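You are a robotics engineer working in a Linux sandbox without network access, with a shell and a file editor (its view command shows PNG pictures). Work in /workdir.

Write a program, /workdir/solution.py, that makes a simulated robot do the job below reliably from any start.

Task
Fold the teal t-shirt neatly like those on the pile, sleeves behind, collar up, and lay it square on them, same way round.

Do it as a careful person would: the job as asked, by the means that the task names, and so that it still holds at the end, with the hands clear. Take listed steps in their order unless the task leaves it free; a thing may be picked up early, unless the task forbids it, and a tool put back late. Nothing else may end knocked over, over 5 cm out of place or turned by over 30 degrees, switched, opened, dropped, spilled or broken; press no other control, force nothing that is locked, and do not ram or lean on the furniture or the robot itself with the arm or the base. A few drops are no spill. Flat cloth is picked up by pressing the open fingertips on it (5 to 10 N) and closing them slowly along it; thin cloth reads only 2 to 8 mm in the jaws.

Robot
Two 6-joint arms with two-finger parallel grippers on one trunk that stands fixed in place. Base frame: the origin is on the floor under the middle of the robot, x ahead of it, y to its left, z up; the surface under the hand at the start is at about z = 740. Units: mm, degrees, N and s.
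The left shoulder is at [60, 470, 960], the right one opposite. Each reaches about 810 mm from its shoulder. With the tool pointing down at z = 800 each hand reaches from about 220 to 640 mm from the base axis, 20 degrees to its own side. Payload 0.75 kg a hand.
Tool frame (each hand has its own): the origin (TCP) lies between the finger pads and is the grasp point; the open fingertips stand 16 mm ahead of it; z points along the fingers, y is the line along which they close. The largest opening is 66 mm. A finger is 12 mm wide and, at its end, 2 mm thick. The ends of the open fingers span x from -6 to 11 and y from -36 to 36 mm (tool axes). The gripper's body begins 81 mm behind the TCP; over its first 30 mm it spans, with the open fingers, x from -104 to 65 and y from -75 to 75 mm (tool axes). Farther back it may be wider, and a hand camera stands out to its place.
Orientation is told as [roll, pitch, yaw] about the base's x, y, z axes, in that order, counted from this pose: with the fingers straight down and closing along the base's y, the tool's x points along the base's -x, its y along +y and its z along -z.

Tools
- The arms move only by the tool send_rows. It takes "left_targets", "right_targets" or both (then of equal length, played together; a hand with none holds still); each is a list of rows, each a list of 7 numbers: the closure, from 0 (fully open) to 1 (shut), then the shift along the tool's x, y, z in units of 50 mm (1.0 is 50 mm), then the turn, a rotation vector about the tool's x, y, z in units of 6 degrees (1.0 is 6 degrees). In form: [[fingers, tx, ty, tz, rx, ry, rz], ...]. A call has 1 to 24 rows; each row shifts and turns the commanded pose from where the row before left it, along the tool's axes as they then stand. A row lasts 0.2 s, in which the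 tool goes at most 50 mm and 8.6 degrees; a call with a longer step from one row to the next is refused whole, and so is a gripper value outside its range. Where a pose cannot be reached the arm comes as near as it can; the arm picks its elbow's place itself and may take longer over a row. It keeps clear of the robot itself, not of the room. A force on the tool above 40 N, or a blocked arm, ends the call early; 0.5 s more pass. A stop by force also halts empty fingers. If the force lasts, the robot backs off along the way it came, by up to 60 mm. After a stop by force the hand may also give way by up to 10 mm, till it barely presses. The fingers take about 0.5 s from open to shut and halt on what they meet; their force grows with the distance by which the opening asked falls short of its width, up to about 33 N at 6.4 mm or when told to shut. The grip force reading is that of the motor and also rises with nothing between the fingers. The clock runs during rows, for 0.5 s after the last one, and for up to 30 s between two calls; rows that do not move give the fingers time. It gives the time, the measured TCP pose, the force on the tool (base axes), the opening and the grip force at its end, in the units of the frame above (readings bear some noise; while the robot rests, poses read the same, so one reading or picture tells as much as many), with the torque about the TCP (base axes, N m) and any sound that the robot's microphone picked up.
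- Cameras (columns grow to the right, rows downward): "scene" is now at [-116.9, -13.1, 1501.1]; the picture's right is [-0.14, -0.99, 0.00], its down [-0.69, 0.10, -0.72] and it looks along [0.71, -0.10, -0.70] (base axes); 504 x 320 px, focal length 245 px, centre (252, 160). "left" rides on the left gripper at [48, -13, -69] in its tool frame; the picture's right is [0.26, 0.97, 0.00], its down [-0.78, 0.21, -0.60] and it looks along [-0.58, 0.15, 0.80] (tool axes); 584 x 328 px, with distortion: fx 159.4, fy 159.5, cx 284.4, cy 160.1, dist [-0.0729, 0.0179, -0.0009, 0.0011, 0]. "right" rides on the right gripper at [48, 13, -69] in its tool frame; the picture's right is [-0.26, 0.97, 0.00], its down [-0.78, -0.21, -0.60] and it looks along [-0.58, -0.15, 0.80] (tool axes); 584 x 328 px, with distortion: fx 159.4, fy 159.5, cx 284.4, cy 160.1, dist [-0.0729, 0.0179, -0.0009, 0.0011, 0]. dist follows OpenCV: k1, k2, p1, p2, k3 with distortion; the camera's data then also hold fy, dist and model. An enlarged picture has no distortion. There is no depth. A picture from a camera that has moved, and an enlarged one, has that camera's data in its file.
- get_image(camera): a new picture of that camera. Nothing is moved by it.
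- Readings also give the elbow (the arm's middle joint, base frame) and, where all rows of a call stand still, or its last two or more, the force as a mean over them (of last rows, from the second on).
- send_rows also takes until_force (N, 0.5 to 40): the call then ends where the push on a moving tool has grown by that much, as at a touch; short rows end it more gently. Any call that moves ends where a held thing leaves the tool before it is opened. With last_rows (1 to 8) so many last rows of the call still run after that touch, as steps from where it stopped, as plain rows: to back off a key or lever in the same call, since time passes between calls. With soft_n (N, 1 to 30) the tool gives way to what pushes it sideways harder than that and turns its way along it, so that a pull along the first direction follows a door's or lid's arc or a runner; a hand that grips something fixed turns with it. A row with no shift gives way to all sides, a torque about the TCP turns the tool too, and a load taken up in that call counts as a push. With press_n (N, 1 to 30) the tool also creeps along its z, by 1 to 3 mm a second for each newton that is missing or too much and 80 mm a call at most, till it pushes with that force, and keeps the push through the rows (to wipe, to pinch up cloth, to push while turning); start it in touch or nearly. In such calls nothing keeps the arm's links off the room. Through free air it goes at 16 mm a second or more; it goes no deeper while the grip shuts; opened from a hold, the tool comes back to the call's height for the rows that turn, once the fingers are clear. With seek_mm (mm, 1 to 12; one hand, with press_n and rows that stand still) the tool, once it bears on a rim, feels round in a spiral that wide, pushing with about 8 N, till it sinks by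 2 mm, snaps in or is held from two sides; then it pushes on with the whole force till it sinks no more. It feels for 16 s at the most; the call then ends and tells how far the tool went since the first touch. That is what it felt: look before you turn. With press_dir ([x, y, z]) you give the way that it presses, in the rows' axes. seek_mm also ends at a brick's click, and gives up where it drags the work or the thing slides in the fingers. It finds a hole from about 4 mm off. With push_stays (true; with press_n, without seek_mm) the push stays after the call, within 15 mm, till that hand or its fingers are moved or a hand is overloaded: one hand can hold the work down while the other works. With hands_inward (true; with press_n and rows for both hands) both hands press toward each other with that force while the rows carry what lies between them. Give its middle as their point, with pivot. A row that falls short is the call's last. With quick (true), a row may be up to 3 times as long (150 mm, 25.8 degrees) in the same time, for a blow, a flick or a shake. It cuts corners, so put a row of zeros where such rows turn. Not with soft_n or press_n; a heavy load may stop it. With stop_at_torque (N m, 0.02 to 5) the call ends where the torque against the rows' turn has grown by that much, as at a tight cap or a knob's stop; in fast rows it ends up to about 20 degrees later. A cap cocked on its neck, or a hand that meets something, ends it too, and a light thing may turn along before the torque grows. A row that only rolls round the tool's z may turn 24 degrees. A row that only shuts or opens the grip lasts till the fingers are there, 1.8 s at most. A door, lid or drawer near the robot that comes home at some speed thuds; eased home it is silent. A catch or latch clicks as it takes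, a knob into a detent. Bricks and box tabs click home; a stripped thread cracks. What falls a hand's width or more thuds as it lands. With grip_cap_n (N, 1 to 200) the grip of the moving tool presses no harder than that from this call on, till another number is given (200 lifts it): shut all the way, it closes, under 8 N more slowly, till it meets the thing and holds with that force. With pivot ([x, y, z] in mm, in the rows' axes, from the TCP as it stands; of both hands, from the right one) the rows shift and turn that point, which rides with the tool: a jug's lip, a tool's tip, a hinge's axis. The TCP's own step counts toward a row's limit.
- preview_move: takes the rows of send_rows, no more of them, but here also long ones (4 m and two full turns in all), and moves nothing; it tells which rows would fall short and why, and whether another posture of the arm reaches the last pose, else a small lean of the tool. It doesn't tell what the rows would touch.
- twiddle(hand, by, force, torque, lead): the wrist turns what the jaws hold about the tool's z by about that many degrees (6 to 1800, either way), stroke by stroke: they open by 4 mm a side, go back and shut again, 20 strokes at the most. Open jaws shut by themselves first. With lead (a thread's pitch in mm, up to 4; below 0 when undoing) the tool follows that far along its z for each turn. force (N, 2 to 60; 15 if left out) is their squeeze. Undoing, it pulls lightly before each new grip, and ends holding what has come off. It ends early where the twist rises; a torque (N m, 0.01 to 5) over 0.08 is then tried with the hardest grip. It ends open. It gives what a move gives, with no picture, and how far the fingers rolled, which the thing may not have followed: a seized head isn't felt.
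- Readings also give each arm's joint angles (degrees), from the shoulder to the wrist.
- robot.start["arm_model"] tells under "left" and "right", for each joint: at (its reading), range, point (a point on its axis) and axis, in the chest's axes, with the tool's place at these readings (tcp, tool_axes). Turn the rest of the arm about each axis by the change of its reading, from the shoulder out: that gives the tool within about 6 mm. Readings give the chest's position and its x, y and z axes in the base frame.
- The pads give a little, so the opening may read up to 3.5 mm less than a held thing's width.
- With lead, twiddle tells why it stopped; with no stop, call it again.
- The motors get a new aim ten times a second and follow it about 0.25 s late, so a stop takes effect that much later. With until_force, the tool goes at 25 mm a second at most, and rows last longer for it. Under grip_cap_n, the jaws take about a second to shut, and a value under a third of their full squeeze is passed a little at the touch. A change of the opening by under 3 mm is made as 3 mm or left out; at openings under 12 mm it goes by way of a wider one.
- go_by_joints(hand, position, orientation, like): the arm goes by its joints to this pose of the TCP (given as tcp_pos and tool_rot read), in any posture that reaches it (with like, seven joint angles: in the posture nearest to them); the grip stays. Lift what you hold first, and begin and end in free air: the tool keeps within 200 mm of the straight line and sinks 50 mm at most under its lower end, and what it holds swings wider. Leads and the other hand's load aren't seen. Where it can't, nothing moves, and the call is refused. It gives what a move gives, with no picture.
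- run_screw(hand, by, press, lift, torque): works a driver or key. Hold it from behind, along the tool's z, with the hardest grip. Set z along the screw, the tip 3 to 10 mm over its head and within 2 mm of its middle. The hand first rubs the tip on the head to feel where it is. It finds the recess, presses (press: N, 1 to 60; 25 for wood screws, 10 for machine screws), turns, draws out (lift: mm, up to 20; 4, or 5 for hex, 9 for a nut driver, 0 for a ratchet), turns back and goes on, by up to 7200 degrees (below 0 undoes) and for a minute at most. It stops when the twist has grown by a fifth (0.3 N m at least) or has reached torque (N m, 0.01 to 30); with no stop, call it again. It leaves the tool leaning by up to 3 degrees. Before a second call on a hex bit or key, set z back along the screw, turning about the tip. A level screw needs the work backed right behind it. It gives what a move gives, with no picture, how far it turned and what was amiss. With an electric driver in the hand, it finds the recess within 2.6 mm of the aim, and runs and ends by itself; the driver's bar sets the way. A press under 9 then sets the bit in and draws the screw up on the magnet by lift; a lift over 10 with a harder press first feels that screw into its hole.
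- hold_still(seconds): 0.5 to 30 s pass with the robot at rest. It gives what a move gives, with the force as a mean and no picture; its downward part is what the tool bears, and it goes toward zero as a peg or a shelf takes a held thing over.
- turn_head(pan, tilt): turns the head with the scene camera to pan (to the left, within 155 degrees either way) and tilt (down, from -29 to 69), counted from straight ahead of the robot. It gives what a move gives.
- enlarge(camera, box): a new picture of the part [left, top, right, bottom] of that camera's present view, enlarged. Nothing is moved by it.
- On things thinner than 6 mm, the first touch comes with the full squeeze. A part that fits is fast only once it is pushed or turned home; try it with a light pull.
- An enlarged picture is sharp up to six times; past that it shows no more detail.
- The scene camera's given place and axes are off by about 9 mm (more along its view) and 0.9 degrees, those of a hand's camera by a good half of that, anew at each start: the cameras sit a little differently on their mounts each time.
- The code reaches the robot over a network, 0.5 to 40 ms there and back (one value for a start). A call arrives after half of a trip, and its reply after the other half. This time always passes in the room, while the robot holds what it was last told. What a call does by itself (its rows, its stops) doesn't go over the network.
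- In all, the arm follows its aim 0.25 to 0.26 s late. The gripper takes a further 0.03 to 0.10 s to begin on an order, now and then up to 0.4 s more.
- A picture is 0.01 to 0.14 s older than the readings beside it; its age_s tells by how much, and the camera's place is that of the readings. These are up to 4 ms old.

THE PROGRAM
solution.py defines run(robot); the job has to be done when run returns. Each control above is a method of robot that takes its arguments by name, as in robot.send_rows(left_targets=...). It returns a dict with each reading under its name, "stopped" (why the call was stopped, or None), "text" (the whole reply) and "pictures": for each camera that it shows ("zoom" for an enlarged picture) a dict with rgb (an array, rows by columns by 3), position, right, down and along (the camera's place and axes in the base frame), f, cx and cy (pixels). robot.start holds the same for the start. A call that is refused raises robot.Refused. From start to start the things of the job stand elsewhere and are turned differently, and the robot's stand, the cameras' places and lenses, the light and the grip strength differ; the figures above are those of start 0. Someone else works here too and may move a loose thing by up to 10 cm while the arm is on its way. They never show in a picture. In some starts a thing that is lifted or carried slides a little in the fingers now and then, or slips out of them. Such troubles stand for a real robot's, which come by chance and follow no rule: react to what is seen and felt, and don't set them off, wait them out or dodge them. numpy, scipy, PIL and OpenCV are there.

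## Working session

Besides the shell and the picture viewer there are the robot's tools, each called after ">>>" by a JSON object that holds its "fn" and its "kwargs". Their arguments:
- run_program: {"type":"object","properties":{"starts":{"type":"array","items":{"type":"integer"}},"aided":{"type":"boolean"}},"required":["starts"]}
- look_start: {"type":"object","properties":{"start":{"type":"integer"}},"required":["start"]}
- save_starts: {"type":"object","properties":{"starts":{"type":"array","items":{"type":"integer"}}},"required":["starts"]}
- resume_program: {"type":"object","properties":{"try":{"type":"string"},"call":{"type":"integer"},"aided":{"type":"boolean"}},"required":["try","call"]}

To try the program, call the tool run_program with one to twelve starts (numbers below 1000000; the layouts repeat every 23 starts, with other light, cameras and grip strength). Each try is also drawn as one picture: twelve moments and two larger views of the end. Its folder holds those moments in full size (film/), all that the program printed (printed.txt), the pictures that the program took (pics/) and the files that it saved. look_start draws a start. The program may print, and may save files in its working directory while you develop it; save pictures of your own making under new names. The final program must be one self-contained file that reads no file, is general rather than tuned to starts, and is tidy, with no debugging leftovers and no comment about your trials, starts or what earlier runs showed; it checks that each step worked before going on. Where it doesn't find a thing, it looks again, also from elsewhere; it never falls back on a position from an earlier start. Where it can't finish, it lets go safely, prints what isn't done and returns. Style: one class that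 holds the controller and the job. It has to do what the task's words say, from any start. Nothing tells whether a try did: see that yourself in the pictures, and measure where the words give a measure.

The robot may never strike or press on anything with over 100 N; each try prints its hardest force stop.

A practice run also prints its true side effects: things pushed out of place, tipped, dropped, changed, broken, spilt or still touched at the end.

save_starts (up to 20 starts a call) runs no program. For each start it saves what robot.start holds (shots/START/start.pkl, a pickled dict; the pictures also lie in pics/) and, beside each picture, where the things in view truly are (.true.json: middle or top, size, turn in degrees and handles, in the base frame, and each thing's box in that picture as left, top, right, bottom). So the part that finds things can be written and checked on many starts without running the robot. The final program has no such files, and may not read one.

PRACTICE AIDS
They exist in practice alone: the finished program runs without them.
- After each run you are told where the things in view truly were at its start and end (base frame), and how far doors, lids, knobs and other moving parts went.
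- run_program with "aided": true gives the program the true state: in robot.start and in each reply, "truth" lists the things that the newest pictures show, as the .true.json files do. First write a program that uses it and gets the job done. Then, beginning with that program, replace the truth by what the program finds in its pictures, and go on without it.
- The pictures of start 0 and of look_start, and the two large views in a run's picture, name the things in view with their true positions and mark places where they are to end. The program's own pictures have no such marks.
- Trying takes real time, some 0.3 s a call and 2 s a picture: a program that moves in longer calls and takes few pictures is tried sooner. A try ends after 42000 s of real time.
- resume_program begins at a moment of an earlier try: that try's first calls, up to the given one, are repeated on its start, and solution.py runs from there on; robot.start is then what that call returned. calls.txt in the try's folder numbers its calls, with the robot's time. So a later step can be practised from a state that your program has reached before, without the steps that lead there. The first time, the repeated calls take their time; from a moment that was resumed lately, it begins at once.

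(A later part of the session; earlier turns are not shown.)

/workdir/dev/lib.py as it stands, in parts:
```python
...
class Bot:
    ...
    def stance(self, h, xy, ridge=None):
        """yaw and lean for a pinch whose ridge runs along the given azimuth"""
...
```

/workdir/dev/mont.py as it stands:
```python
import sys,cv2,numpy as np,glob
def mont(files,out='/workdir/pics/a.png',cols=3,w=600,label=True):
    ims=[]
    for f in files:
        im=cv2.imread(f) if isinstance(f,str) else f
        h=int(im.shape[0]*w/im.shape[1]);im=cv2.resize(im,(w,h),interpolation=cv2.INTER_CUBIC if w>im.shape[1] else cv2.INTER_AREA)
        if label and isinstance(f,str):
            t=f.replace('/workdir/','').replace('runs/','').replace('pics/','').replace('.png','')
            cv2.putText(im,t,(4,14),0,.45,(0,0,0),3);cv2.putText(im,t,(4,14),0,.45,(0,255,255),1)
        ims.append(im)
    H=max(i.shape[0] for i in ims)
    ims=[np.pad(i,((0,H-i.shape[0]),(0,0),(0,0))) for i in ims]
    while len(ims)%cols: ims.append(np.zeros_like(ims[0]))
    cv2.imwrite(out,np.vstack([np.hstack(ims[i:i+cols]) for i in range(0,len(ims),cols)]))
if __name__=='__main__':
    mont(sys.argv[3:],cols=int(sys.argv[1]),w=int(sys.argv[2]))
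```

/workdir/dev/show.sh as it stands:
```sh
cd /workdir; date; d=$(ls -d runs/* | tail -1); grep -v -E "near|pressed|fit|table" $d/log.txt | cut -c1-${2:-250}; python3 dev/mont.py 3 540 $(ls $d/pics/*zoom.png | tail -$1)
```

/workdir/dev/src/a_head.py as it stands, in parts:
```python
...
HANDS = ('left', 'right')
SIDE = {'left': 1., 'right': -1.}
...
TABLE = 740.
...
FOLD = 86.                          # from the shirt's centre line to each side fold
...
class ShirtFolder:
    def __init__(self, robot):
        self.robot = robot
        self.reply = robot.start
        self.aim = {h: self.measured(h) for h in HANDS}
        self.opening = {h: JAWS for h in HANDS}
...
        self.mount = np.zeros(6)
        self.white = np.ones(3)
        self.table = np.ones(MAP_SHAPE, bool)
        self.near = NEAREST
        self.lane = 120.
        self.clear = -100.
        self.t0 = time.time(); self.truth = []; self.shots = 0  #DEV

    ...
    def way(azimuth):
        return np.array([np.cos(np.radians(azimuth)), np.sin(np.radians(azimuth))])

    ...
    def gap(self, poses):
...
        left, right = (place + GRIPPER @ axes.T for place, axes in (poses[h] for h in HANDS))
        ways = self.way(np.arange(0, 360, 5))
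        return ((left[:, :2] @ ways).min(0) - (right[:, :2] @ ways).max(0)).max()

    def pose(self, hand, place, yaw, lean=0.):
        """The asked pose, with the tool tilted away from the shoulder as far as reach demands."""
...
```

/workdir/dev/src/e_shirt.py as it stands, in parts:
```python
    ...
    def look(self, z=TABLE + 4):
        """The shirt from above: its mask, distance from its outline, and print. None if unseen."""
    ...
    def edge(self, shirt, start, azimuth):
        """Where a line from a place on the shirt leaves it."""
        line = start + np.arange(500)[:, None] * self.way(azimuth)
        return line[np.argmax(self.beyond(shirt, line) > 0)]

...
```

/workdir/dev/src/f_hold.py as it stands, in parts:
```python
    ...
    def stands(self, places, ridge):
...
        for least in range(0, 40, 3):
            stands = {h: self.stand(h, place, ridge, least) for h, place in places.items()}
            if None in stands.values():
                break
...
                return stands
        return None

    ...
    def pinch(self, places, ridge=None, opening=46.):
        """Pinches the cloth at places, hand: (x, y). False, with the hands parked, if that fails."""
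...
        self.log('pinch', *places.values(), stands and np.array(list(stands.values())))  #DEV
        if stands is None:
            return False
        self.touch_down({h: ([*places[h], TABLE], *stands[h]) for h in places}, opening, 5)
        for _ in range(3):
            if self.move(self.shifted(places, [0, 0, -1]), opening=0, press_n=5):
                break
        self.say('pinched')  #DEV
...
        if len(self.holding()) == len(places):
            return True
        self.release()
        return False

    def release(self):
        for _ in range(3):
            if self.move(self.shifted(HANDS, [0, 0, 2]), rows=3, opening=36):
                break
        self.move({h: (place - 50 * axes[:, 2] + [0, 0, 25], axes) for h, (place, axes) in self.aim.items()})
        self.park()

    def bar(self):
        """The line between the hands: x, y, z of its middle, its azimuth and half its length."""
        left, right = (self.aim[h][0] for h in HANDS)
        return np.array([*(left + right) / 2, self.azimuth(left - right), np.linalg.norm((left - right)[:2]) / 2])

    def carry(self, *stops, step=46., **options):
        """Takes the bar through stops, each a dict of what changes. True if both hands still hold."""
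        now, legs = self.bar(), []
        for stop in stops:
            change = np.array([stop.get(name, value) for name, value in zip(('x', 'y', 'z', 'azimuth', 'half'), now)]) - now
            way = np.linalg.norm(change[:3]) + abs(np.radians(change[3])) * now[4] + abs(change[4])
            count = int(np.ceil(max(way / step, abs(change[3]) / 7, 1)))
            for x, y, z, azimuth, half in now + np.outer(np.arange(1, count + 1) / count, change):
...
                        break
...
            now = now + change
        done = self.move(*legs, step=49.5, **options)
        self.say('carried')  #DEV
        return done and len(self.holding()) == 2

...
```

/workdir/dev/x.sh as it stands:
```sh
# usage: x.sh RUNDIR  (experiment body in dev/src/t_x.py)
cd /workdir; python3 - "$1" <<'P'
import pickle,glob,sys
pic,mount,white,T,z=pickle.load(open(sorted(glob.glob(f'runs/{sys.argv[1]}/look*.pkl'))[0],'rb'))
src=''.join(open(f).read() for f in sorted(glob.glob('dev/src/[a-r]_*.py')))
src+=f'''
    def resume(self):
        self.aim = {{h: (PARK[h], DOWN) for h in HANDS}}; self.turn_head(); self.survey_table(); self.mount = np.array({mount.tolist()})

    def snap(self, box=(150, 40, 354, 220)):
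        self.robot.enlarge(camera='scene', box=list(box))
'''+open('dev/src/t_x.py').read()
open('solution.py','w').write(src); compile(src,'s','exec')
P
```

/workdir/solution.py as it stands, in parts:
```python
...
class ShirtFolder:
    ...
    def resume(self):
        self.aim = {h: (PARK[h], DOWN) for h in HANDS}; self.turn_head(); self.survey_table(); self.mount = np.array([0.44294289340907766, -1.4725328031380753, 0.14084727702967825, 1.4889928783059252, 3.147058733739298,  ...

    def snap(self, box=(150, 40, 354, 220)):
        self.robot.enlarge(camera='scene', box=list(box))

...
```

```bash
sh /workdir/dev/show.sh 6
```

```text
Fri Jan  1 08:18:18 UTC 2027
[77s 3r] look 1 area 133847 print 4909 {'centre': [481.0, 71.0, 745.0], 'top_z': 769.0, 'own_corners': [[267.0, 224.0, 742.0], [261.0, -80.0, 754.0], [574.0, -74.0, 750.0], [560.0, 250.0, 741.0]], 'lies_open': 0.9, 'neck': [676.0, 71.0, 744.0]}
[77s 3r] pinch [465.1, 203.4] [464.1, -70.6] [[-90.2, 0.0], [89.8, 0.0]]
[84s 44r] pinched | l [466, 202, 742] err [0, 2, 3] F [-2, 1, 5] w 4.3 g 8 | r [465, -68, 743] err [-4, -1, 3] F [-4, -2, 7] w 3.4 g 18
[86s 73r] carried | l [476, 178, 1004] err [0, 2, -6] F [-4, 3, -2] w 4.0 g 6 | r [386, -76, 990] err [1, -1, -20] F [1, 0, -2] w 3.1 g 31
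[88s 94r] STOP stopped in row 3 (left hand): the force on the tool changed by as much as was asked; the commanded pose now li []
[88s 94r] carried | l [480, 191, 996] err [0, 0, 0] F [-5, 3, -2] w 4.0 g 6 | r [376, -93, 998] err [0, 0, 0] F [-3, -4, -2] w 3.1 g 31
[88s 94r] taut 151.3
[90s 109r] STOP stopped in row 2 (right hand): the force on the tool changed by as much as was asked; the commanded pose now l []
[90s 109r] carried | l [480, 191, 990] err [0, 0, 0] F [-4, 1, -1] w 4.0 g 7 | r [370, -99, 993] err [0, 0, 0] F [-3, -2, -2] w 3.1 g 31
[90s 109r] taut 155.4
[96s 184r] carried | l [566, 183, 742] err [4, -7, -12] F [4, -5, 6] w 4.3 g 7 | r [265, 188, 750] err [8, -2, -4] F [0, -7, 7] w 3.1 g 31
[101s 221r] STOP  ['left hand out of reach, approached as far as the arm can: row 5 (row 5: joint 6 at its end (1 is at the shoulder); short by 9.0 mm and 4.0 degrees)']
[106s 228r] look 2 area 71094 print 4594 {'centre': [413.0, 98.0, 748.0], 'top_z': 770.0, 'own_corners': [[560.0, 35.0, 742.0], [259.0, 77.0, 747.0], [265.0, 70.0, 756.0], [601.0, 93.0, 741.0]], 'lies_open': 0.49, 'neck': [418.0, -8.0, 743.0]}
[106s 228r] pinch [500.4, 20.5] [500.4, 175.5] [[90.0, 31.0], [-90.0, 3.0]]
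[114s 276r] pinched | l [501, 175, 744] err [0, 4, 3] F [-2, 1, 6] w 4.3 g 31 | r [502, 25, 752] err [-3, 5, 3] F [-3, 0, 9] w 4.0 g 26
[117s 312r] carried | l [424, 150, 1063] err [6, 11, -7] F [-4, 7, -7] w 4.3 g 31 | r [429, -25, 1053] err [6, -6, -17] F [-1, -4, 2] w 3.7 g 26
[119s 344r] STOP stopped in row 10 (left hand): the arm was blocked (hand on the other arm); the commanded pose is now the meas []
[119s 344r] carried | l [348, 170, 915] err [0, 0, 0] F [-1, 1, 1] w 4.0 g 31 | r [338, -26, 927] err [0, 0, 0] F [-2, -4, -2] w 3.7 g 26
[122s 383r] carried | l [484, 185, 753] err [7, 15, -3] F [0, 6, 0] w 4.0 g 31 | r [462, -14, 766] err [-5, 12, 10] F [-8, -7, 5] w 3.7 g 25
[130s 413r] look 3 area 39400 print 3880 {'centre': [430.0, 65.0, 756.0], 'top_z': 787.0, 'own_corners': [[413.0, -9.0, 750.0], [436.0, 14.0, 742.0], [420.0, 50.0, 744.0], [432.0, 59.0, 756.0]], 'lies_open': 0.27, 'neck': [397.0, -41.0, 742.0]}
```

View /workdir/pics/a.png

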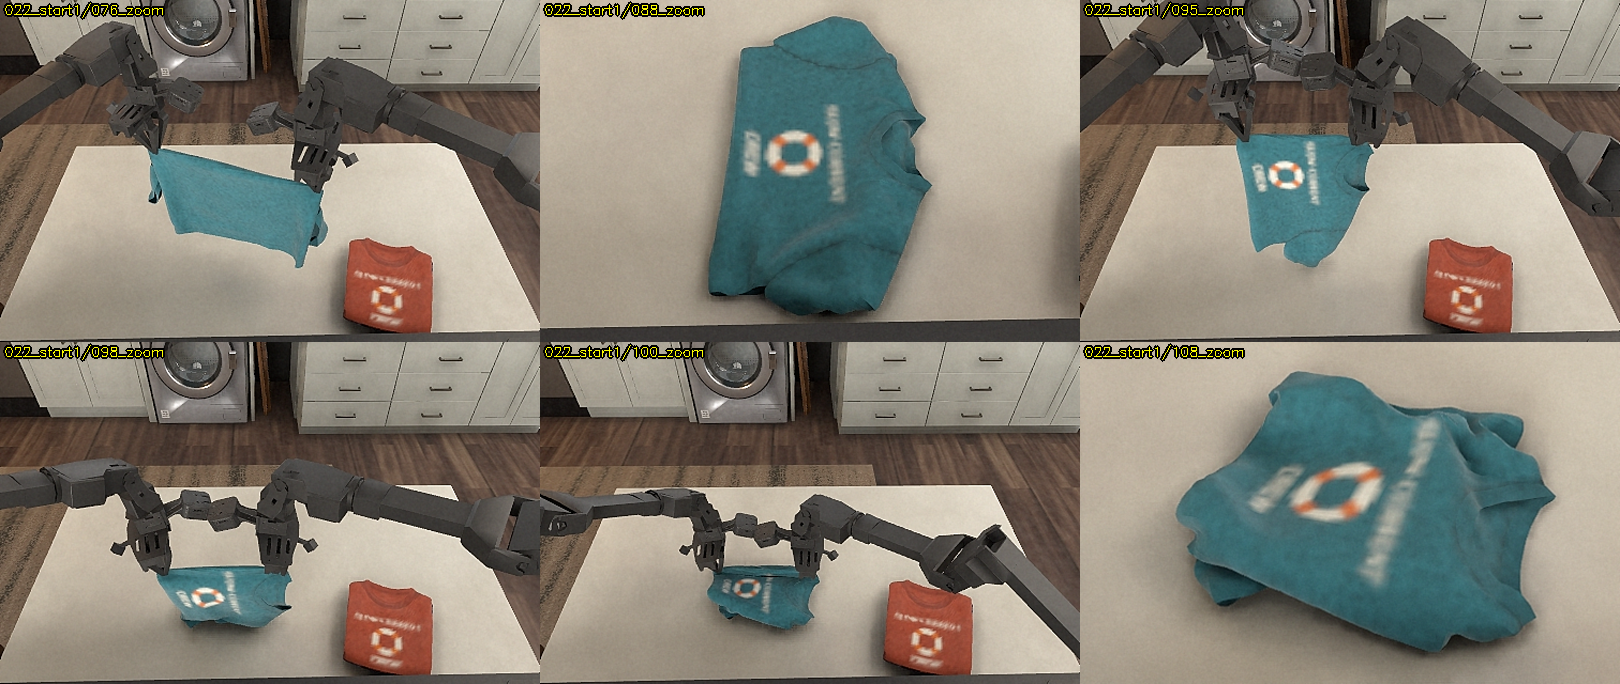

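```bash
cd /workdir; python3 - <<'E'
p='dev/src/f_hold.py'; s=open(p).read()
s=s.replace("""                legs.append({h: self.pose(h, [*([x, y] + SIDE[h] * half * self.way(azimuth)), z], azimuth + yaw, lean)
                             for h, (yaw, lean) in self.stance.items()})
""","""                for lean in range(0, 46, 3):
                    poses = {h: self.pose(h, [*([x, y] + SIDE[h] * half * self.way(azimuth)), z], azimuth + self.yaw[h], lean) for h in HANDS}
                    if self.gap(poses) > 26:
                        break
                legs.append(poses)
""")
s=s.replace("self.stance = {h: (stands[h][0] - self.bar()[3], least) for h in places}","self.yaw = {h: stands[h][0] - self.bar()[3] for h in places}")
s=s.replace("stands, least = self.stands(places, ridge)","stands = self.stands(places, ridge)")
s=s.replace("                return stands, least\n        return None, 0","                return stands\n        return None")
s=s.replace("such that they clear each other, and the lean this takes.","such that they clear each other, or None.")
s=s.replace("for h in HANDS}) > 14:","for h in HANDS}) > 22:")
open(p,'w').write(s)
p='dev/src/a_head.py'; s=open(p).read()
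s=s.replace("self.stance = {}","self.yaw = {}")
open(p,'w').write(s)
E
cat > dev/src/t_x.py <<'E'

    def run(self):
        self.resume(); self.lane = 70
        shirt = self.look(TABLE + 6)
        o = shirt.printed.mean(0); az = -90.
        line = o + np.array([FOLD, 0])
        places = {'right': self.edge(shirt, line, az) + [0, 24], 'left': self.edge(shirt, line, az + 180) - [0, 18]}
        if not self.pinch(places, 90): return
        self.carry({'x': 440, 'z': TABLE + 150}, {'x': 420, 'y': 60, 'z': TABLE + 330, 'half': self.bar()[4] + 4}); self.snap((190, 60, 330, 200))
        over = lambda w, h: {'x': 400 + w, 'z': TABLE + h}
        self.carry(over(25, 285), over(-35, 221), over(-108, 160), step=25); self.snap((170, 100, 310, 220))
        self.carry(over(-55, 130), over(25, 50), over(72, 16), step=25); self.snap((170, 100, 310, 220))
        self.release(); self.look(TABLE + 14)
E
sh dev/x.sh 019_start1; grep -E "go_by|enlarge" runs/022_start1/calls.txt | tail -12 | tr '\n' ';'
```

```text
49 75.8 s go_by_joints;53 77.1 s enlarge;61 89.6 s enlarge;67 103.3 s go_by_joints;68 106.1 s go_by_joints;70 106.2 s enlarge;76 116.7 s enlarge;78 119.4 s enlarge;80 122.4 s enlarge;84 129.4 s go_by_joints;85 130.2 s go_by_joints;87 130.3 s enlarge;
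```

```bash
cd /workdir; ls dev dev/src; wc -l dev/src/*; cat dev/src/a_head.py dev/src/b_move.py
```

```text
dev:
build.sh
c1.py
e1.py
e10.py
e11.py
e2.py
e3.py
e4.py
e5.py
e6.py
e7.py
e8.py
e9.py
h.py
lib.py
looks.py
mock.py
mont.py
off.py
ortho.py
seq.py
show.sh
src
vis.py
x.sh

dev/src:
a_head.py
b_move.py
c_see.py
d_pile.py
e_shirt.py
f_hold.py
g_job.py
t_x.py
  121 dev/src/a_head.py
   57 dev/src/b_move.py
  150 dev/src/c_see.py
   67 dev/src/d_pile.py
   71 dev/src/e_shirt.py
  112 dev/src/f_hold.py
  121 dev/src/g_job.py
   13 dev/src/t_x.py
  712 total
"""Folds the teal t-shirt and lays it on the pile of folded shirts.

Lengths are in mm and angles in degrees, in the base frame. A hand's place is that of its
fingertips. Left and right of the shirt are as seen with its front up and its collar far.
"""
import itertools
from types import SimpleNamespace
import time  #DEV

import cv2
import numpy as np
from scipy.ndimage import map_coordinates
from scipy.optimize import least_squares
from scipy.spatial.transform import Rotation

HANDS = ('left', 'right')
SIDE = {'left': 1., 'right': -1.}
SHOULDER = {'left': np.array([60., 470., 960.]), 'right': np.array([60., -470., 960.])}
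PARK = {'left': np.array([300., 640., 1034.]), 'right': np.array([300., -640., 1034.])}
DOWN = np.diag([-1., 1., -1.])      # tool axes with the fingers straight down
TIP = 16.                           # from the TCP to the fingertips
WRIST = 216.                        # from the wrist to the fingertips
ARM = 588.                          # farthest that the wrist is sent from the shoulder
JAWS = 66.
GRIPPER = np.array(list(itertools.product((-104., 65.), (-75., 75.), (-97., -130.))))    # its body, from the fingertips
TABLE = 740.
NEAREST = 232.                      # fingertips stay this far ahead, clear of the robot's deck
MAP_ORIGIN = np.array([140., -620.])    # views from above: row = x, column = y, 1 mm a pixel
MAP_SHAPE = (760, 1240)
PILE_HEIGHT = 42.
PILE_SIZE = np.array([215., 178.])
PILE_GYRATION = 120.
BODY = 156.                         # half the width of the shirt's body
FOLD = 86.                          # from the shirt's centre line to each side fold
HEM = -282.                         # along the shirt, from the middle of its print
COLLAR = 133.
SHOULDER_LINE = ((0, 40, 52, 132, 160), (COLLAR - 13, COLLAR - 8, COLLAR, COLLAR - 33, COLLAR - 42))


def run(robot):
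    ShirtFolder(robot).run()


class ShirtFolder:
    def __init__(self, robot):
        self.robot = robot
        self.reply = robot.start
        self.aim = {h: self.measured(h) for h in HANDS}
        self.opening = {h: JAWS for h in HANDS}
        self.yaw = {}
        self.mount = np.zeros(6)
        self.white = np.ones(3)
        self.table = np.ones(MAP_SHAPE, bool)
        self.near = NEAREST
        self.lane = 120.
        self.clear = -100.
        self.t0 = time.time(); self.truth = []; self.shots = 0  #DEV

    def log(self, *a):  #DEV
        a = [np.round(v, 1).tolist() if isinstance(v, (np.ndarray, np.floating, float)) else v for v in a]  #DEV
        with open('log.txt', 'a') as f: print(f"[{self.reply['time_s']:.0f}s {time.time() - self.t0:.0f}r]", *a, file=f)  #DEV

    def say(self, tag):  #DEV
        self.log(tag, *[f"| {h[0]} {np.round(self.measured(h)[0]).astype(int).tolist()} err {np.round(self.measured(h)[0] - self.aim[h][0]).astype(int).tolist()} F {np.round(self.reply[h + '_contact_force']).astype(int).tolist()} w {self.reply[h + '_grip_width']} g {self.reply[h + '_gripper_force']:.0f}" for h in HANDS])  #DEV

    def true(self, name):  #DEV
        return next(({k: np.array(v).tolist() for k, v in t.items() if k in ('centre', 'yaw', 'own_corners', 'neck', 'lies_open', 'top_z')} for t in self.truth if name in t['name']), None)  #DEV

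    def sketch(self, tag, view, points=(), lines=()):  #DEV
        im = np.clip(view * 215, 0, 255).astype(np.uint8)[:, :, ::-1].copy()  #DEV
        px = lambda p: tuple(int(v) for v in (np.asarray(p)[:2] - MAP_ORIGIN)[::-1])  #DEV
        for l in lines: cv2.polylines(im, [np.array([px(p) for p in l])], True, (0, 255, 255), 1)  #DEV
        for p in points: cv2.circle(im, px(p), 5, (0, 0, 255), -1)  #DEV
        self.shots += 1; cv2.imwrite(f'v{self.shots:02d}_{tag}.jpg', im[::-1, ::-1])  #DEV

    # ---------------------------------------------------------------- geometry

    @staticmethod
    def way(azimuth):
        return np.array([np.cos(np.radians(azimuth)), np.sin(np.radians(azimuth))])

    @staticmethod
    def azimuth(vector):
        return float(np.degrees(np.arctan2(vector[1], vector[0])))

    @staticmethod
    def wrap(angle, period=360.):
        return (angle + period / 2) % period - period / 2

    def frame(self, azimuth):
        """Rows: the given direction and the one to its left."""
        return np.array([self.way(azimuth), self.way(azimuth + 90)])

    def tilt(self, toward, angle):
        """The turn that makes fingers which point down point toward an azimuth."""
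        return Rotation.from_rotvec(np.array([*self.way(toward - 90), 0]) * np.radians(angle)).as_matrix()

    def tool(self, yaw, lean=0.):
        """Tool axes for jaws that close level and across the azimuth yaw."""
        return self.tilt(yaw, lean) @ Rotation.from_euler('z', yaw, degrees=True).as_matrix() @ DOWN

    @staticmethod
    def overreach(hand, place, axes):
        return np.linalg.norm(place - WRIST * axes[:, 2] - SHOULDER[hand]) - ARM

    def gap(self, poses):
        """The room between the two grippers' bodies."""
        left, right = (place + GRIPPER @ axes.T for place, axes in (poses[h] for h in HANDS))
        ways = self.way(np.arange(0, 360, 5))
        return ((left[:, :2] @ ways).min(0) - (right[:, :2] @ ways).max(0)).max()

    def pose(self, hand, place, yaw, lean=0.):
        """The asked pose, with the tool tilted away from the shoulder as far as reach demands."""
        place = np.array(place, float)
        outward = self.azimuth(place - SHOULDER[hand])
        for extra in range(90):
            axes = self.tilt(outward, extra) @ self.tool(yaw, lean)
            if self.overreach(hand, place, axes) <= 0 or axes[2, 2] > -.05:
                break
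        return place, axes

    # ---------------------------------------------------------------- moving

    def measured(self, hand):
        axes = Rotation.from_euler('xyz', self.reply[hand + '_tool_rot'], degrees=True).as_matrix() @ DOWN
        return np.array(self.reply[hand + '_tcp_pos']) + TIP * axes[:, 2], axes

    def move(self, *legs, step=48., rows=1, opening=None, **options):
        """Goes through the legs, each a dict of hand: pose. False if the robot stopped early."""
        hands = [h for h in HANDS if any(h in leg for leg in legs)]
        at = {h: (self.aim[h][0] - TIP * self.aim[h][1][:, 2], self.aim[h][1]) for h in hands}
        table = {h: [] for h in hands}
        for h in hands:
            self.opening[h] = self.opening[h] if opening is None else opening
        for leg in legs:
            self.aim.update(leg)
            shift = {h: self.aim[h][0] - TIP * self.aim[h][1][:, 2] - at[h][0] for h in hands}
            turn = {h: Rotation.from_matrix(at[h][1].T @ self.aim[h][1]).as_rotvec() for h in hands}
            count = int(np.ceil(max(rows, *(np.linalg.norm(v) / step for v in shift.values()),
                                    *(np.degrees(np.linalg.norm(v)) / 8.4 / max(1, step / 50) for v in turn.values()))))
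            for h, _ in itertools.product(hands, range(count)):
                place, axes = at[h]
                table[h].append([1 - self.opening[h] / JAWS, *(axes.T @ shift[h] / count / 50).tolist(),
                                 *(np.degrees(turn[h]) / count / 6).tolist()])
                at[h] = place + shift[h] / count, axes @ Rotation.from_rotvec(turn[h] / count).as_matrix()
        for first in range(0, len(table[hands[0]]), 24):
            self.reply = self.robot.send_rows(**{h + '_targets': table[h][first:first + 24] for h in hands}, **options)
            if self.reply['stopped'] or 'out of reach' in self.reply['text']:
                self.log('STOP', (self.reply['stopped'] or '')[:110], [l[:150] for l in self.reply['text'].split('\n') if 'out of reach' in l])  #DEV
                self.aim.update({h: self.measured(h) for h in hands})
                return False
        return True

    def shifted(self, hands, by):
        return {h: (self.aim[h][0] + by, self.aim[h][1]) for h in hands}

    def park(self, hands=HANDS):
        """Lifts the hands and takes them out of the camera's way."""
        raised = {h: (np.array([*self.aim[h][0][:2], max(self.aim[h][0][2], TABLE + 150)]), self.aim[h][1]) for h in hands}
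        self.move(raised, {h: (PARK[h], DOWN) for h in hands})
        for h in hands:
            self.reply = self.robot.go_by_joints(hand=h, position=(PARK[h] + [0, 0, TIP]).tolist(), orientation=[0, 0, 0])
            self.aim[h] = PARK[h], DOWN

    def touch_down(self, goals, opening, force):
        """Sets the fingertips down at the goals, hand: (place, yaw, lean), and presses."""
        poses = {h: self.pose(h, *goal) for h, goal in goals.items()}
        self.move({h: self.pose(h, np.add(place, [0, 0, 130]), yaw, lean) for h, (place, yaw, lean) in goals.items()},
                  {h: (place + [0, 0, 40], axes) for h, (place, axes) in poses.items()}, opening=opening)
        lag = {h: np.clip(self.aim[h][0] - self.measured(h)[0], -12, 12) * [1, 1, 0] for h in goals}
        self.move({h: (place + lag[h] + [0, 0, 4], axes) for h, (place, axes) in poses.items()}, rows=2)
        self.say('near')  #DEV
        self.move(self.shifted(goals, [0, 0, -2.5]), rows=3, press_n=force)
        for h in goals:
            place, axes = self.aim[h]
            self.aim[h] = place + axes[:, 2] * (self.measured(h)[0][2] - 2 - place[2]) / axes[2, 2], axes
        self.say('pressed')  #DEV
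```

```bash
cd /workdir; cat dev/src/f_hold.py dev/src/g_job.py dev/src/t_x.py; cat dev/x.sh dev/show.sh dev/build.sh
```

```text
    # ---------------------------------------------------------------- holding cloth

    def stand(self, hand, place, ridge, least):
        """Yaw and lean for a pinch whose ridge runs as nearly along an azimuth as reach allows."""
        outward = self.azimuth(place - SHOULDER[hand][:2])
        off = 0. if ridge is None else self.wrap(ridge - outward, 180)
        for share, lean in itertools.product(np.linspace(1, 0, 16), np.arange(least, 43, 2)):
            if self.overreach(hand, np.array([*place, TABLE]), self.tool(outward + share * off, lean)) <= -2:
                return outward + share * off, lean
        return None

    def stands(self, places, ridge):
        """Yaw and lean of each hand such that they clear each other, or None."""
        for least in range(0, 40, 3):
            stands = {h: self.stand(h, place, ridge, least) for h, place in places.items()}
            if None in stands.values():
                break
            if len(places) == 1 or self.gap({h: (np.append(places[h], TABLE), self.tool(*stands[h])) for h in HANDS}) > 22:
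                return stands
        return None

    def holding(self):
        return [h for h in HANDS if self.opening[h] == 0 and self.reply[h + '_grip_width'] > 1.1]

    def pinch(self, places, ridge=None, opening=46.):
        """Pinches the cloth at places, hand: (x, y). False, with the hands parked, if that fails."""
        stands = self.stands(places, ridge)
        self.log('pinch', *places.values(), stands and np.array(list(stands.values())))  #DEV
        if stands is None:
            return False
        self.touch_down({h: ([*places[h], TABLE], *stands[h]) for h in places}, opening, 5)
        for _ in range(3):
            if self.move(self.shifted(places, [0, 0, -1]), opening=0, press_n=5):
                break
        self.say('pinched')  #DEV
        self.yaw = {h: stands[h][0] - self.bar()[3] for h in places}
        if len(self.holding()) == len(places):
            return True
        self.release()
        return False

    def release(self):
        for _ in range(3):
            if self.move(self.shifted(HANDS, [0, 0, 2]), rows=3, opening=36):
                break
        self.move({h: (place - 50 * axes[:, 2] + [0, 0, 25], axes) for h, (place, axes) in self.aim.items()})
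        self.park()

    def bar(self):
        """The line between the hands: x, y, z of its middle, its azimuth and half its length."""
        left, right = (self.aim[h][0] for h in HANDS)
        return np.array([*(left + right) / 2, self.azimuth(left - right), np.linalg.norm((left - right)[:2]) / 2])

    def carry(self, *stops, step=46., **options):
        """Takes the bar through stops, each a dict of what changes. True if both hands still hold."""
        now, legs = self.bar(), []
        for stop in stops:
            change = np.array([stop.get(name, value) for name, value in zip(('x', 'y', 'z', 'azimuth', 'half'), now)]) - now
            way = np.linalg.norm(change[:3]) + abs(np.radians(change[3])) * now[4] + abs(change[4])
            count = int(np.ceil(max(way / step, abs(change[3]) / 7, 1)))
            for x, y, z, azimuth, half in now + np.outer(np.arange(1, count + 1) / count, change):
                for lean in range(0, 46, 3):
                    poses = {h: self.pose(h, [*([x, y] + SIDE[h] * half * self.way(azimuth)), z], azimuth + self.yaw[h], lean) for h in HANDS}
                    if self.gap(poses) > 26:
                        break
                legs.append(poses)
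            now = now + change
        done = self.move(*legs, step=49.5, **options)
        self.say('carried')  #DEV
        return done and len(self.holding()) == 2

    def stretch(self, most):
        """Draws the hands apart until the cloth between them is taut."""
        for attempt in range(5):
            before, azimuth = dict(self.aim), self.bar()[3]
            self.carry({'half': most}, step=15, until_force=7)
            outward = np.append(self.way(azimuth), 0)
            gains = [(self.aim[h][0] - before[h][0]) @ outward for h in HANDS]
            self.aim = {h: (before[h][0] + gain * outward, self.aim[h][1]) for h, gain in zip(HANDS, gains)}
            self.log('taut', self.bar()[4])  #DEV
            if len(self.holding()) < 2 or self.bar()[4] > most - 5 or attempt and gains[0] - gains[1] < 12:
                break
        return len(self.holding()) == 2

    def set_down(self):
        """Lays down whatever is still held, drawing it out along the table, and lets go."""
        for hand in self.holding()[:1]:
            others = {h: (PARK[h], DOWN) for h in HANDS if h not in self.holding()}
            if not others:
                self.carry({'x': 260, 'y': self.lane, 'z': TABLE + 400, 'azimuth': 90}, {'x': 600, 'z': TABLE + 14})
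                break
            yaw = self.azimuth(np.array([600, self.lane]) - SHOULDER[hand][:2])
            self.move({hand: self.pose(hand, [*self.aim[hand][0][:2], TABLE + 430], yaw), **others},
                      {hand: self.pose(hand, [250, self.lane, TABLE + 430], yaw)},
                      *[{hand: self.pose(hand, [250 + 380 * t, self.lane, TABLE + 430 - 416 * t], yaw)} for t in np.linspace(0, 1, 13)[1:]])
        self.release()

    def slide(self, middle, azimuth, goal, turn, half=150.):
        """Presses lightly on both ends of the cloth and slides it over the table like a plate."""
        def hands(share):
            centre, heading = middle + share * (goal - middle), azimuth + share * turn
            return {h: ([*(centre + SIDE[h] * half * self.way(heading)), TABLE], heading - 15 * (1 + SIDE[h]), 0) for h in HANDS}

        self.touch_down(hands(0), 46, 2)
        count = int(max(3, abs(turn) / 6, np.linalg.norm(goal - middle) / 15))
        depth = {h: [0, 0, self.aim[h][0][2] - TABLE] for h in HANDS}
        self.move(*[{h: self.pose(h, np.add(place, depth[h]), yaw) for h, (place, yaw, _) in hands(share).items()}
                    for share in np.linspace(0, 1, count + 1)[1:]], press_n=2)
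        self.say('slid')  #DEV
        self.move(self.shifted(HANDS, [0, 0, 70]))
        self.park()

    # ---------------------------------------------------------------- the job

    def corners(self, shirt, end):
        """The left and the right tip at the near (-1) or far (1) end of the shirt."""
        tips = self.tips(shirt)
        tips = tips[tips[:, 2] > 8]
        spread = len(shirt.points) > 55000
        if spread or len(tips) < 2:
            tips = np.c_[shirt.points, np.zeros(len(shirt.points))]
        best = [np.argmax(SIDE[h] * tips[:, 1] + end * (1 if spread else .35) * tips[:, 0] + 2 * tips[:, 2].clip(0, 25)) for h in HANDS]
        return [self.inset(shirt, tips[index, :2], 20 if spread else 16) for index in best]

    def shake_out(self, left, right, away, ridge=None):
        """Hangs the shirt up by two places, stretches it, and draws it out over the table."""
        if not self.pinch(left, right, ridge):
            return False
        half = self.bar()[4]
        lifted = self.carry({'x': 400, 'z': TABLE + 220}, {'x': 380, 'y': self.lane, 'z': TABLE + 440, 'azimuth': 90, 'half': half + 4})
        if not (lifted and self.stretch(275)):
            self.set_down()
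            return False
        half = self.bar()[4] - 3
        drop = float(np.interp(half, [160, 215], [405, 295]))
        y = max(self.lane, self.clear + half + 25)
        if away:
            last = min(300 + drop, 60 + np.sqrt(715 ** 2 - (y - half + 470) ** 2))
            path = [{'x': 200, 'y': y, 'z': TABLE + drop + 40, 'half': half}, {'x': last - 30, 'z': TABLE + 35}, {'x': last, 'z': TABLE + 14}]
        else:
            first = min(700, 60 + np.sqrt(748 ** 2 - (y - half + 470) ** 2))
            last = self.near + 40
            path = [{'x': first, 'y': y, 'z': TABLE + drop + 40, 'half': half}, {'x': last + 30, 'z': TABLE + 35}, {'x': last, 'z': TABLE + 14}]
        laid = self.carry(*path)
        self.release() if laid else self.set_down()
        return laid

    def spread(self):
        """Shakes the shirt out, end after end, until it lies flat with its front up."""
        end, away = -1, True
        for attempt in range(6):
            shirt = self.look()
            flat = self.fit(shirt, BODY, BODY)
            upright = len(shirt.printed) > 2500 and abs(flat.azimuth) < 35
            if upright and flat.mean < 6.5 and flat.worst < 22:
                return shirt, flat
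            places = self.corners(shirt, end)
            if upright and flat.mean < 16 and end > 0:
                places = [self.inset(shirt, self.edge(shirt, flat.origin + SIDE[h] * 125 * self.way(flat.azimuth + 90), flat.azimuth), 16) for h in HANDS]
            self.shake_out(*places, away, 0. if len(shirt.points) > 55000 else None)
            end, away = (-1, False) if away else (1, True)
        return None

    def fold_right(self, shirt, flat):
        """Hangs the shirt from its right fold line and lays it across the table, that side under."""
        ahead, left = self.frame(flat.azimuth)
        top = self.edge(shirt, shirt.printed.mean(0) - FOLD * left, flat.azimuth) - 20 * ahead
        side = self.edge(shirt, flat.origin + (HEM + 70) * ahead, flat.azimuth - 90)
        hem = self.edge(shirt, side + (BODY - FOLD) * left, flat.azimuth + 180) + 20 * ahead
        if not self.pinch(top, hem, flat.azimuth):
            return False
        half = self.bar()[4]
        y = max(120, self.clear + half + 35)
        laid = (self.carry({'x': 420, 'z': TABLE + 190}, {'x': 380, 'y': y, 'z': TABLE + 360, 'azimuth': 45}, {'x': 330, 'azimuth': 90, 'half': half + 3})
                and self.stretch(215)
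                and self.carry({'x': 230, 'z': TABLE + 335, 'half': self.bar()[4] - 3}, {'x': 500, 'z': TABLE + 45}, {'x': 545, 'z': TABLE + 14}))
        self.release() if laid else self.set_down()
        return laid

    def fold_left(self, shirt, half_done):
        """Lifts the left fold line and lays it back with that side under."""
        azimuth = half_done.azimuth
        ahead, left = self.frame(azimuth)
        places = []
        for along, end in ((COLLAR - 90, 0), (HEM + 70, 180)):
            folded = self.edge(shirt, half_done.origin + along * ahead, azimuth - 90)
            places.append(self.edge(shirt, folded + (2 * FOLD + 2) * left, azimuth + end) - 20 * self.way(azimuth + end))
        if not self.pinch(*places, azimuth):
            return False
        start = self.bar()
        path = [dict(zip('xy', start[:2] - across * left), z=TABLE + height, half=start[4] + 5)
                for across, height in ((50, 100), (135, 160), (120, 135), (50, 45), (5, 14))]
        laid = self.carry(*path)
        self.release() if laid else self.set_down()
        return laid

    def lay_on_pile(self, shirt, strip, pile):
        """Hangs the strip from its middle and lays it on the pile, the hem half under."""
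        ahead, left = self.frame(strip.azimuth)
        crease = strip.origin + (COLLAR - 220) * ahead
        places = [self.edge(shirt, crease, strip.azimuth + 90 * SIDE[h]) - SIDE[h] * 16 * left for h in HANDS]
        if not self.pinch(*places, strip.azimuth + 90, 53):
            return False
        middle, azimuth = pile

        def over(along, height):
            return dict(zip('xy', middle + along * self.way(azimuth)), z=TABLE + PILE_HEIGHT + height, azimuth=azimuth + 90)

        laid = (self.carry({'z': TABLE + 105}, {'z': TABLE + 290}, over(125, 248))
                and self.carry(over(105, 205), over(-55, 45), over(-98, 18), step=30))
        self.release() if laid else self.set_down()
        return laid

    def run(self):
        self.park(); self.turn_head(); self.calibrate()
        pile = home = self.find_pile()
        self.clear = pile[0][1] + np.abs(self.frame(pile[1])[:, 1]) @ PILE_SIZE / 2 + 15
        self.lane = max(70, self.clear + 175)
        self.log('clear', self.clear, 'lane', self.lane)
        found = self.spread()
        if not found or not self.fold_right(*found): return self.look()
        shirt = self.look(); fit = self.fit(shirt, BODY, FOLD + 4)
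        if fit.mean > 14 or not self.fold_left(shirt, fit): return self.look()
        shirt = self.look(TABLE + 8); fit = self.fit(shirt, FOLD + 4, FOLD + 4)
        if fit.mean > 16: return
        self.slide(fit.origin - 80 * self.way(fit.azimuth), fit.azimuth, np.array([440., 110.]), -fit.azimuth)
        pile = self.find_pile()
        dist = lambda m, a: np.hypot(np.linalg.norm(m - home[0], axis=1), 2 * self.wrap(a - home[1]))
        if self.out_of_reach(pile[0][None], np.array([pile[1]])) > 12:
            pile = self.move_pile(pile, lambda m, a: np.maximum(8, self.out_of_reach(m, a)) + .1 * dist(m, a))
        shirt = self.look(TABLE + 8); fit = self.fit(shirt, FOLD + 4, FOLD + 4)
        self.lay_on_pile(shirt, fit, pile)
        self.look(TABLE + PILE_HEIGHT + 15)

    def run(self):
        self.resume(); self.lane = 70
        shirt = self.look(TABLE + 6)
        o = shirt.printed.mean(0); az = -90.
        line = o + np.array([FOLD, 0])
        places = {'right': self.edge(shirt, line, az) + [0, 24], 'left': self.edge(shirt, line, az + 180) - [0, 18]}
        if not self.pinch(places, 90): return
        self.carry({'x': 440, 'z': TABLE + 150}, {'x': 420, 'y': 60, 'z': TABLE + 330, 'half': self.bar()[4] + 4}); self.snap((190, 60, 330, 200))
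        over = lambda w, h: {'x': 400 + w, 'z': TABLE + h}
        self.carry(over(25, 285), over(-35, 221), over(-108, 160), step=25); self.snap((170, 100, 310, 220))
        self.carry(over(-55, 130), over(25, 50), over(72, 16), step=25); self.snap((170, 100, 310, 220))
        self.release(); self.look(TABLE + 14)
# usage: x.sh RUNDIR  (experiment body in dev/src/t_x.py)
cd /workdir; python3 - "$1" <<'P'
import pickle,glob,sys
pic,mount,white,T,z=pickle.load(open(sorted(glob.glob(f'runs/{sys.argv[1]}/look*.pkl'))[0],'rb'))
src=''.join(open(f).read() for f in sorted(glob.glob('dev/src/[a-r]_*.py')))
src+=f'''
    def resume(self):
        self.aim = {{h: (PARK[h], DOWN) for h in HANDS}}; self.turn_head(); self.survey_table(); self.mount = np.array({mount.tolist()})

    def snap(self, box=(150, 40, 354, 220)):
        self.robot.enlarge(camera='scene', box=list(box))
'''+open('dev/src/t_x.py').read()
open('solution.py','w').write(src); compile(src,'s','exec')
P
cd /workdir; date; d=$(ls -d runs/* | tail -1); grep -v -E "near|pressed|fit|table" $d/log.txt | cut -c1-${2:-250}; python3 dev/mont.py 3 540 $(ls $d/pics/*zoom.png | tail -$1)
cd /workdir; cat dev/src/[a-r]_*.py > solution.py; python3 -m py_compile solution.py && wc -l solution.py
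```

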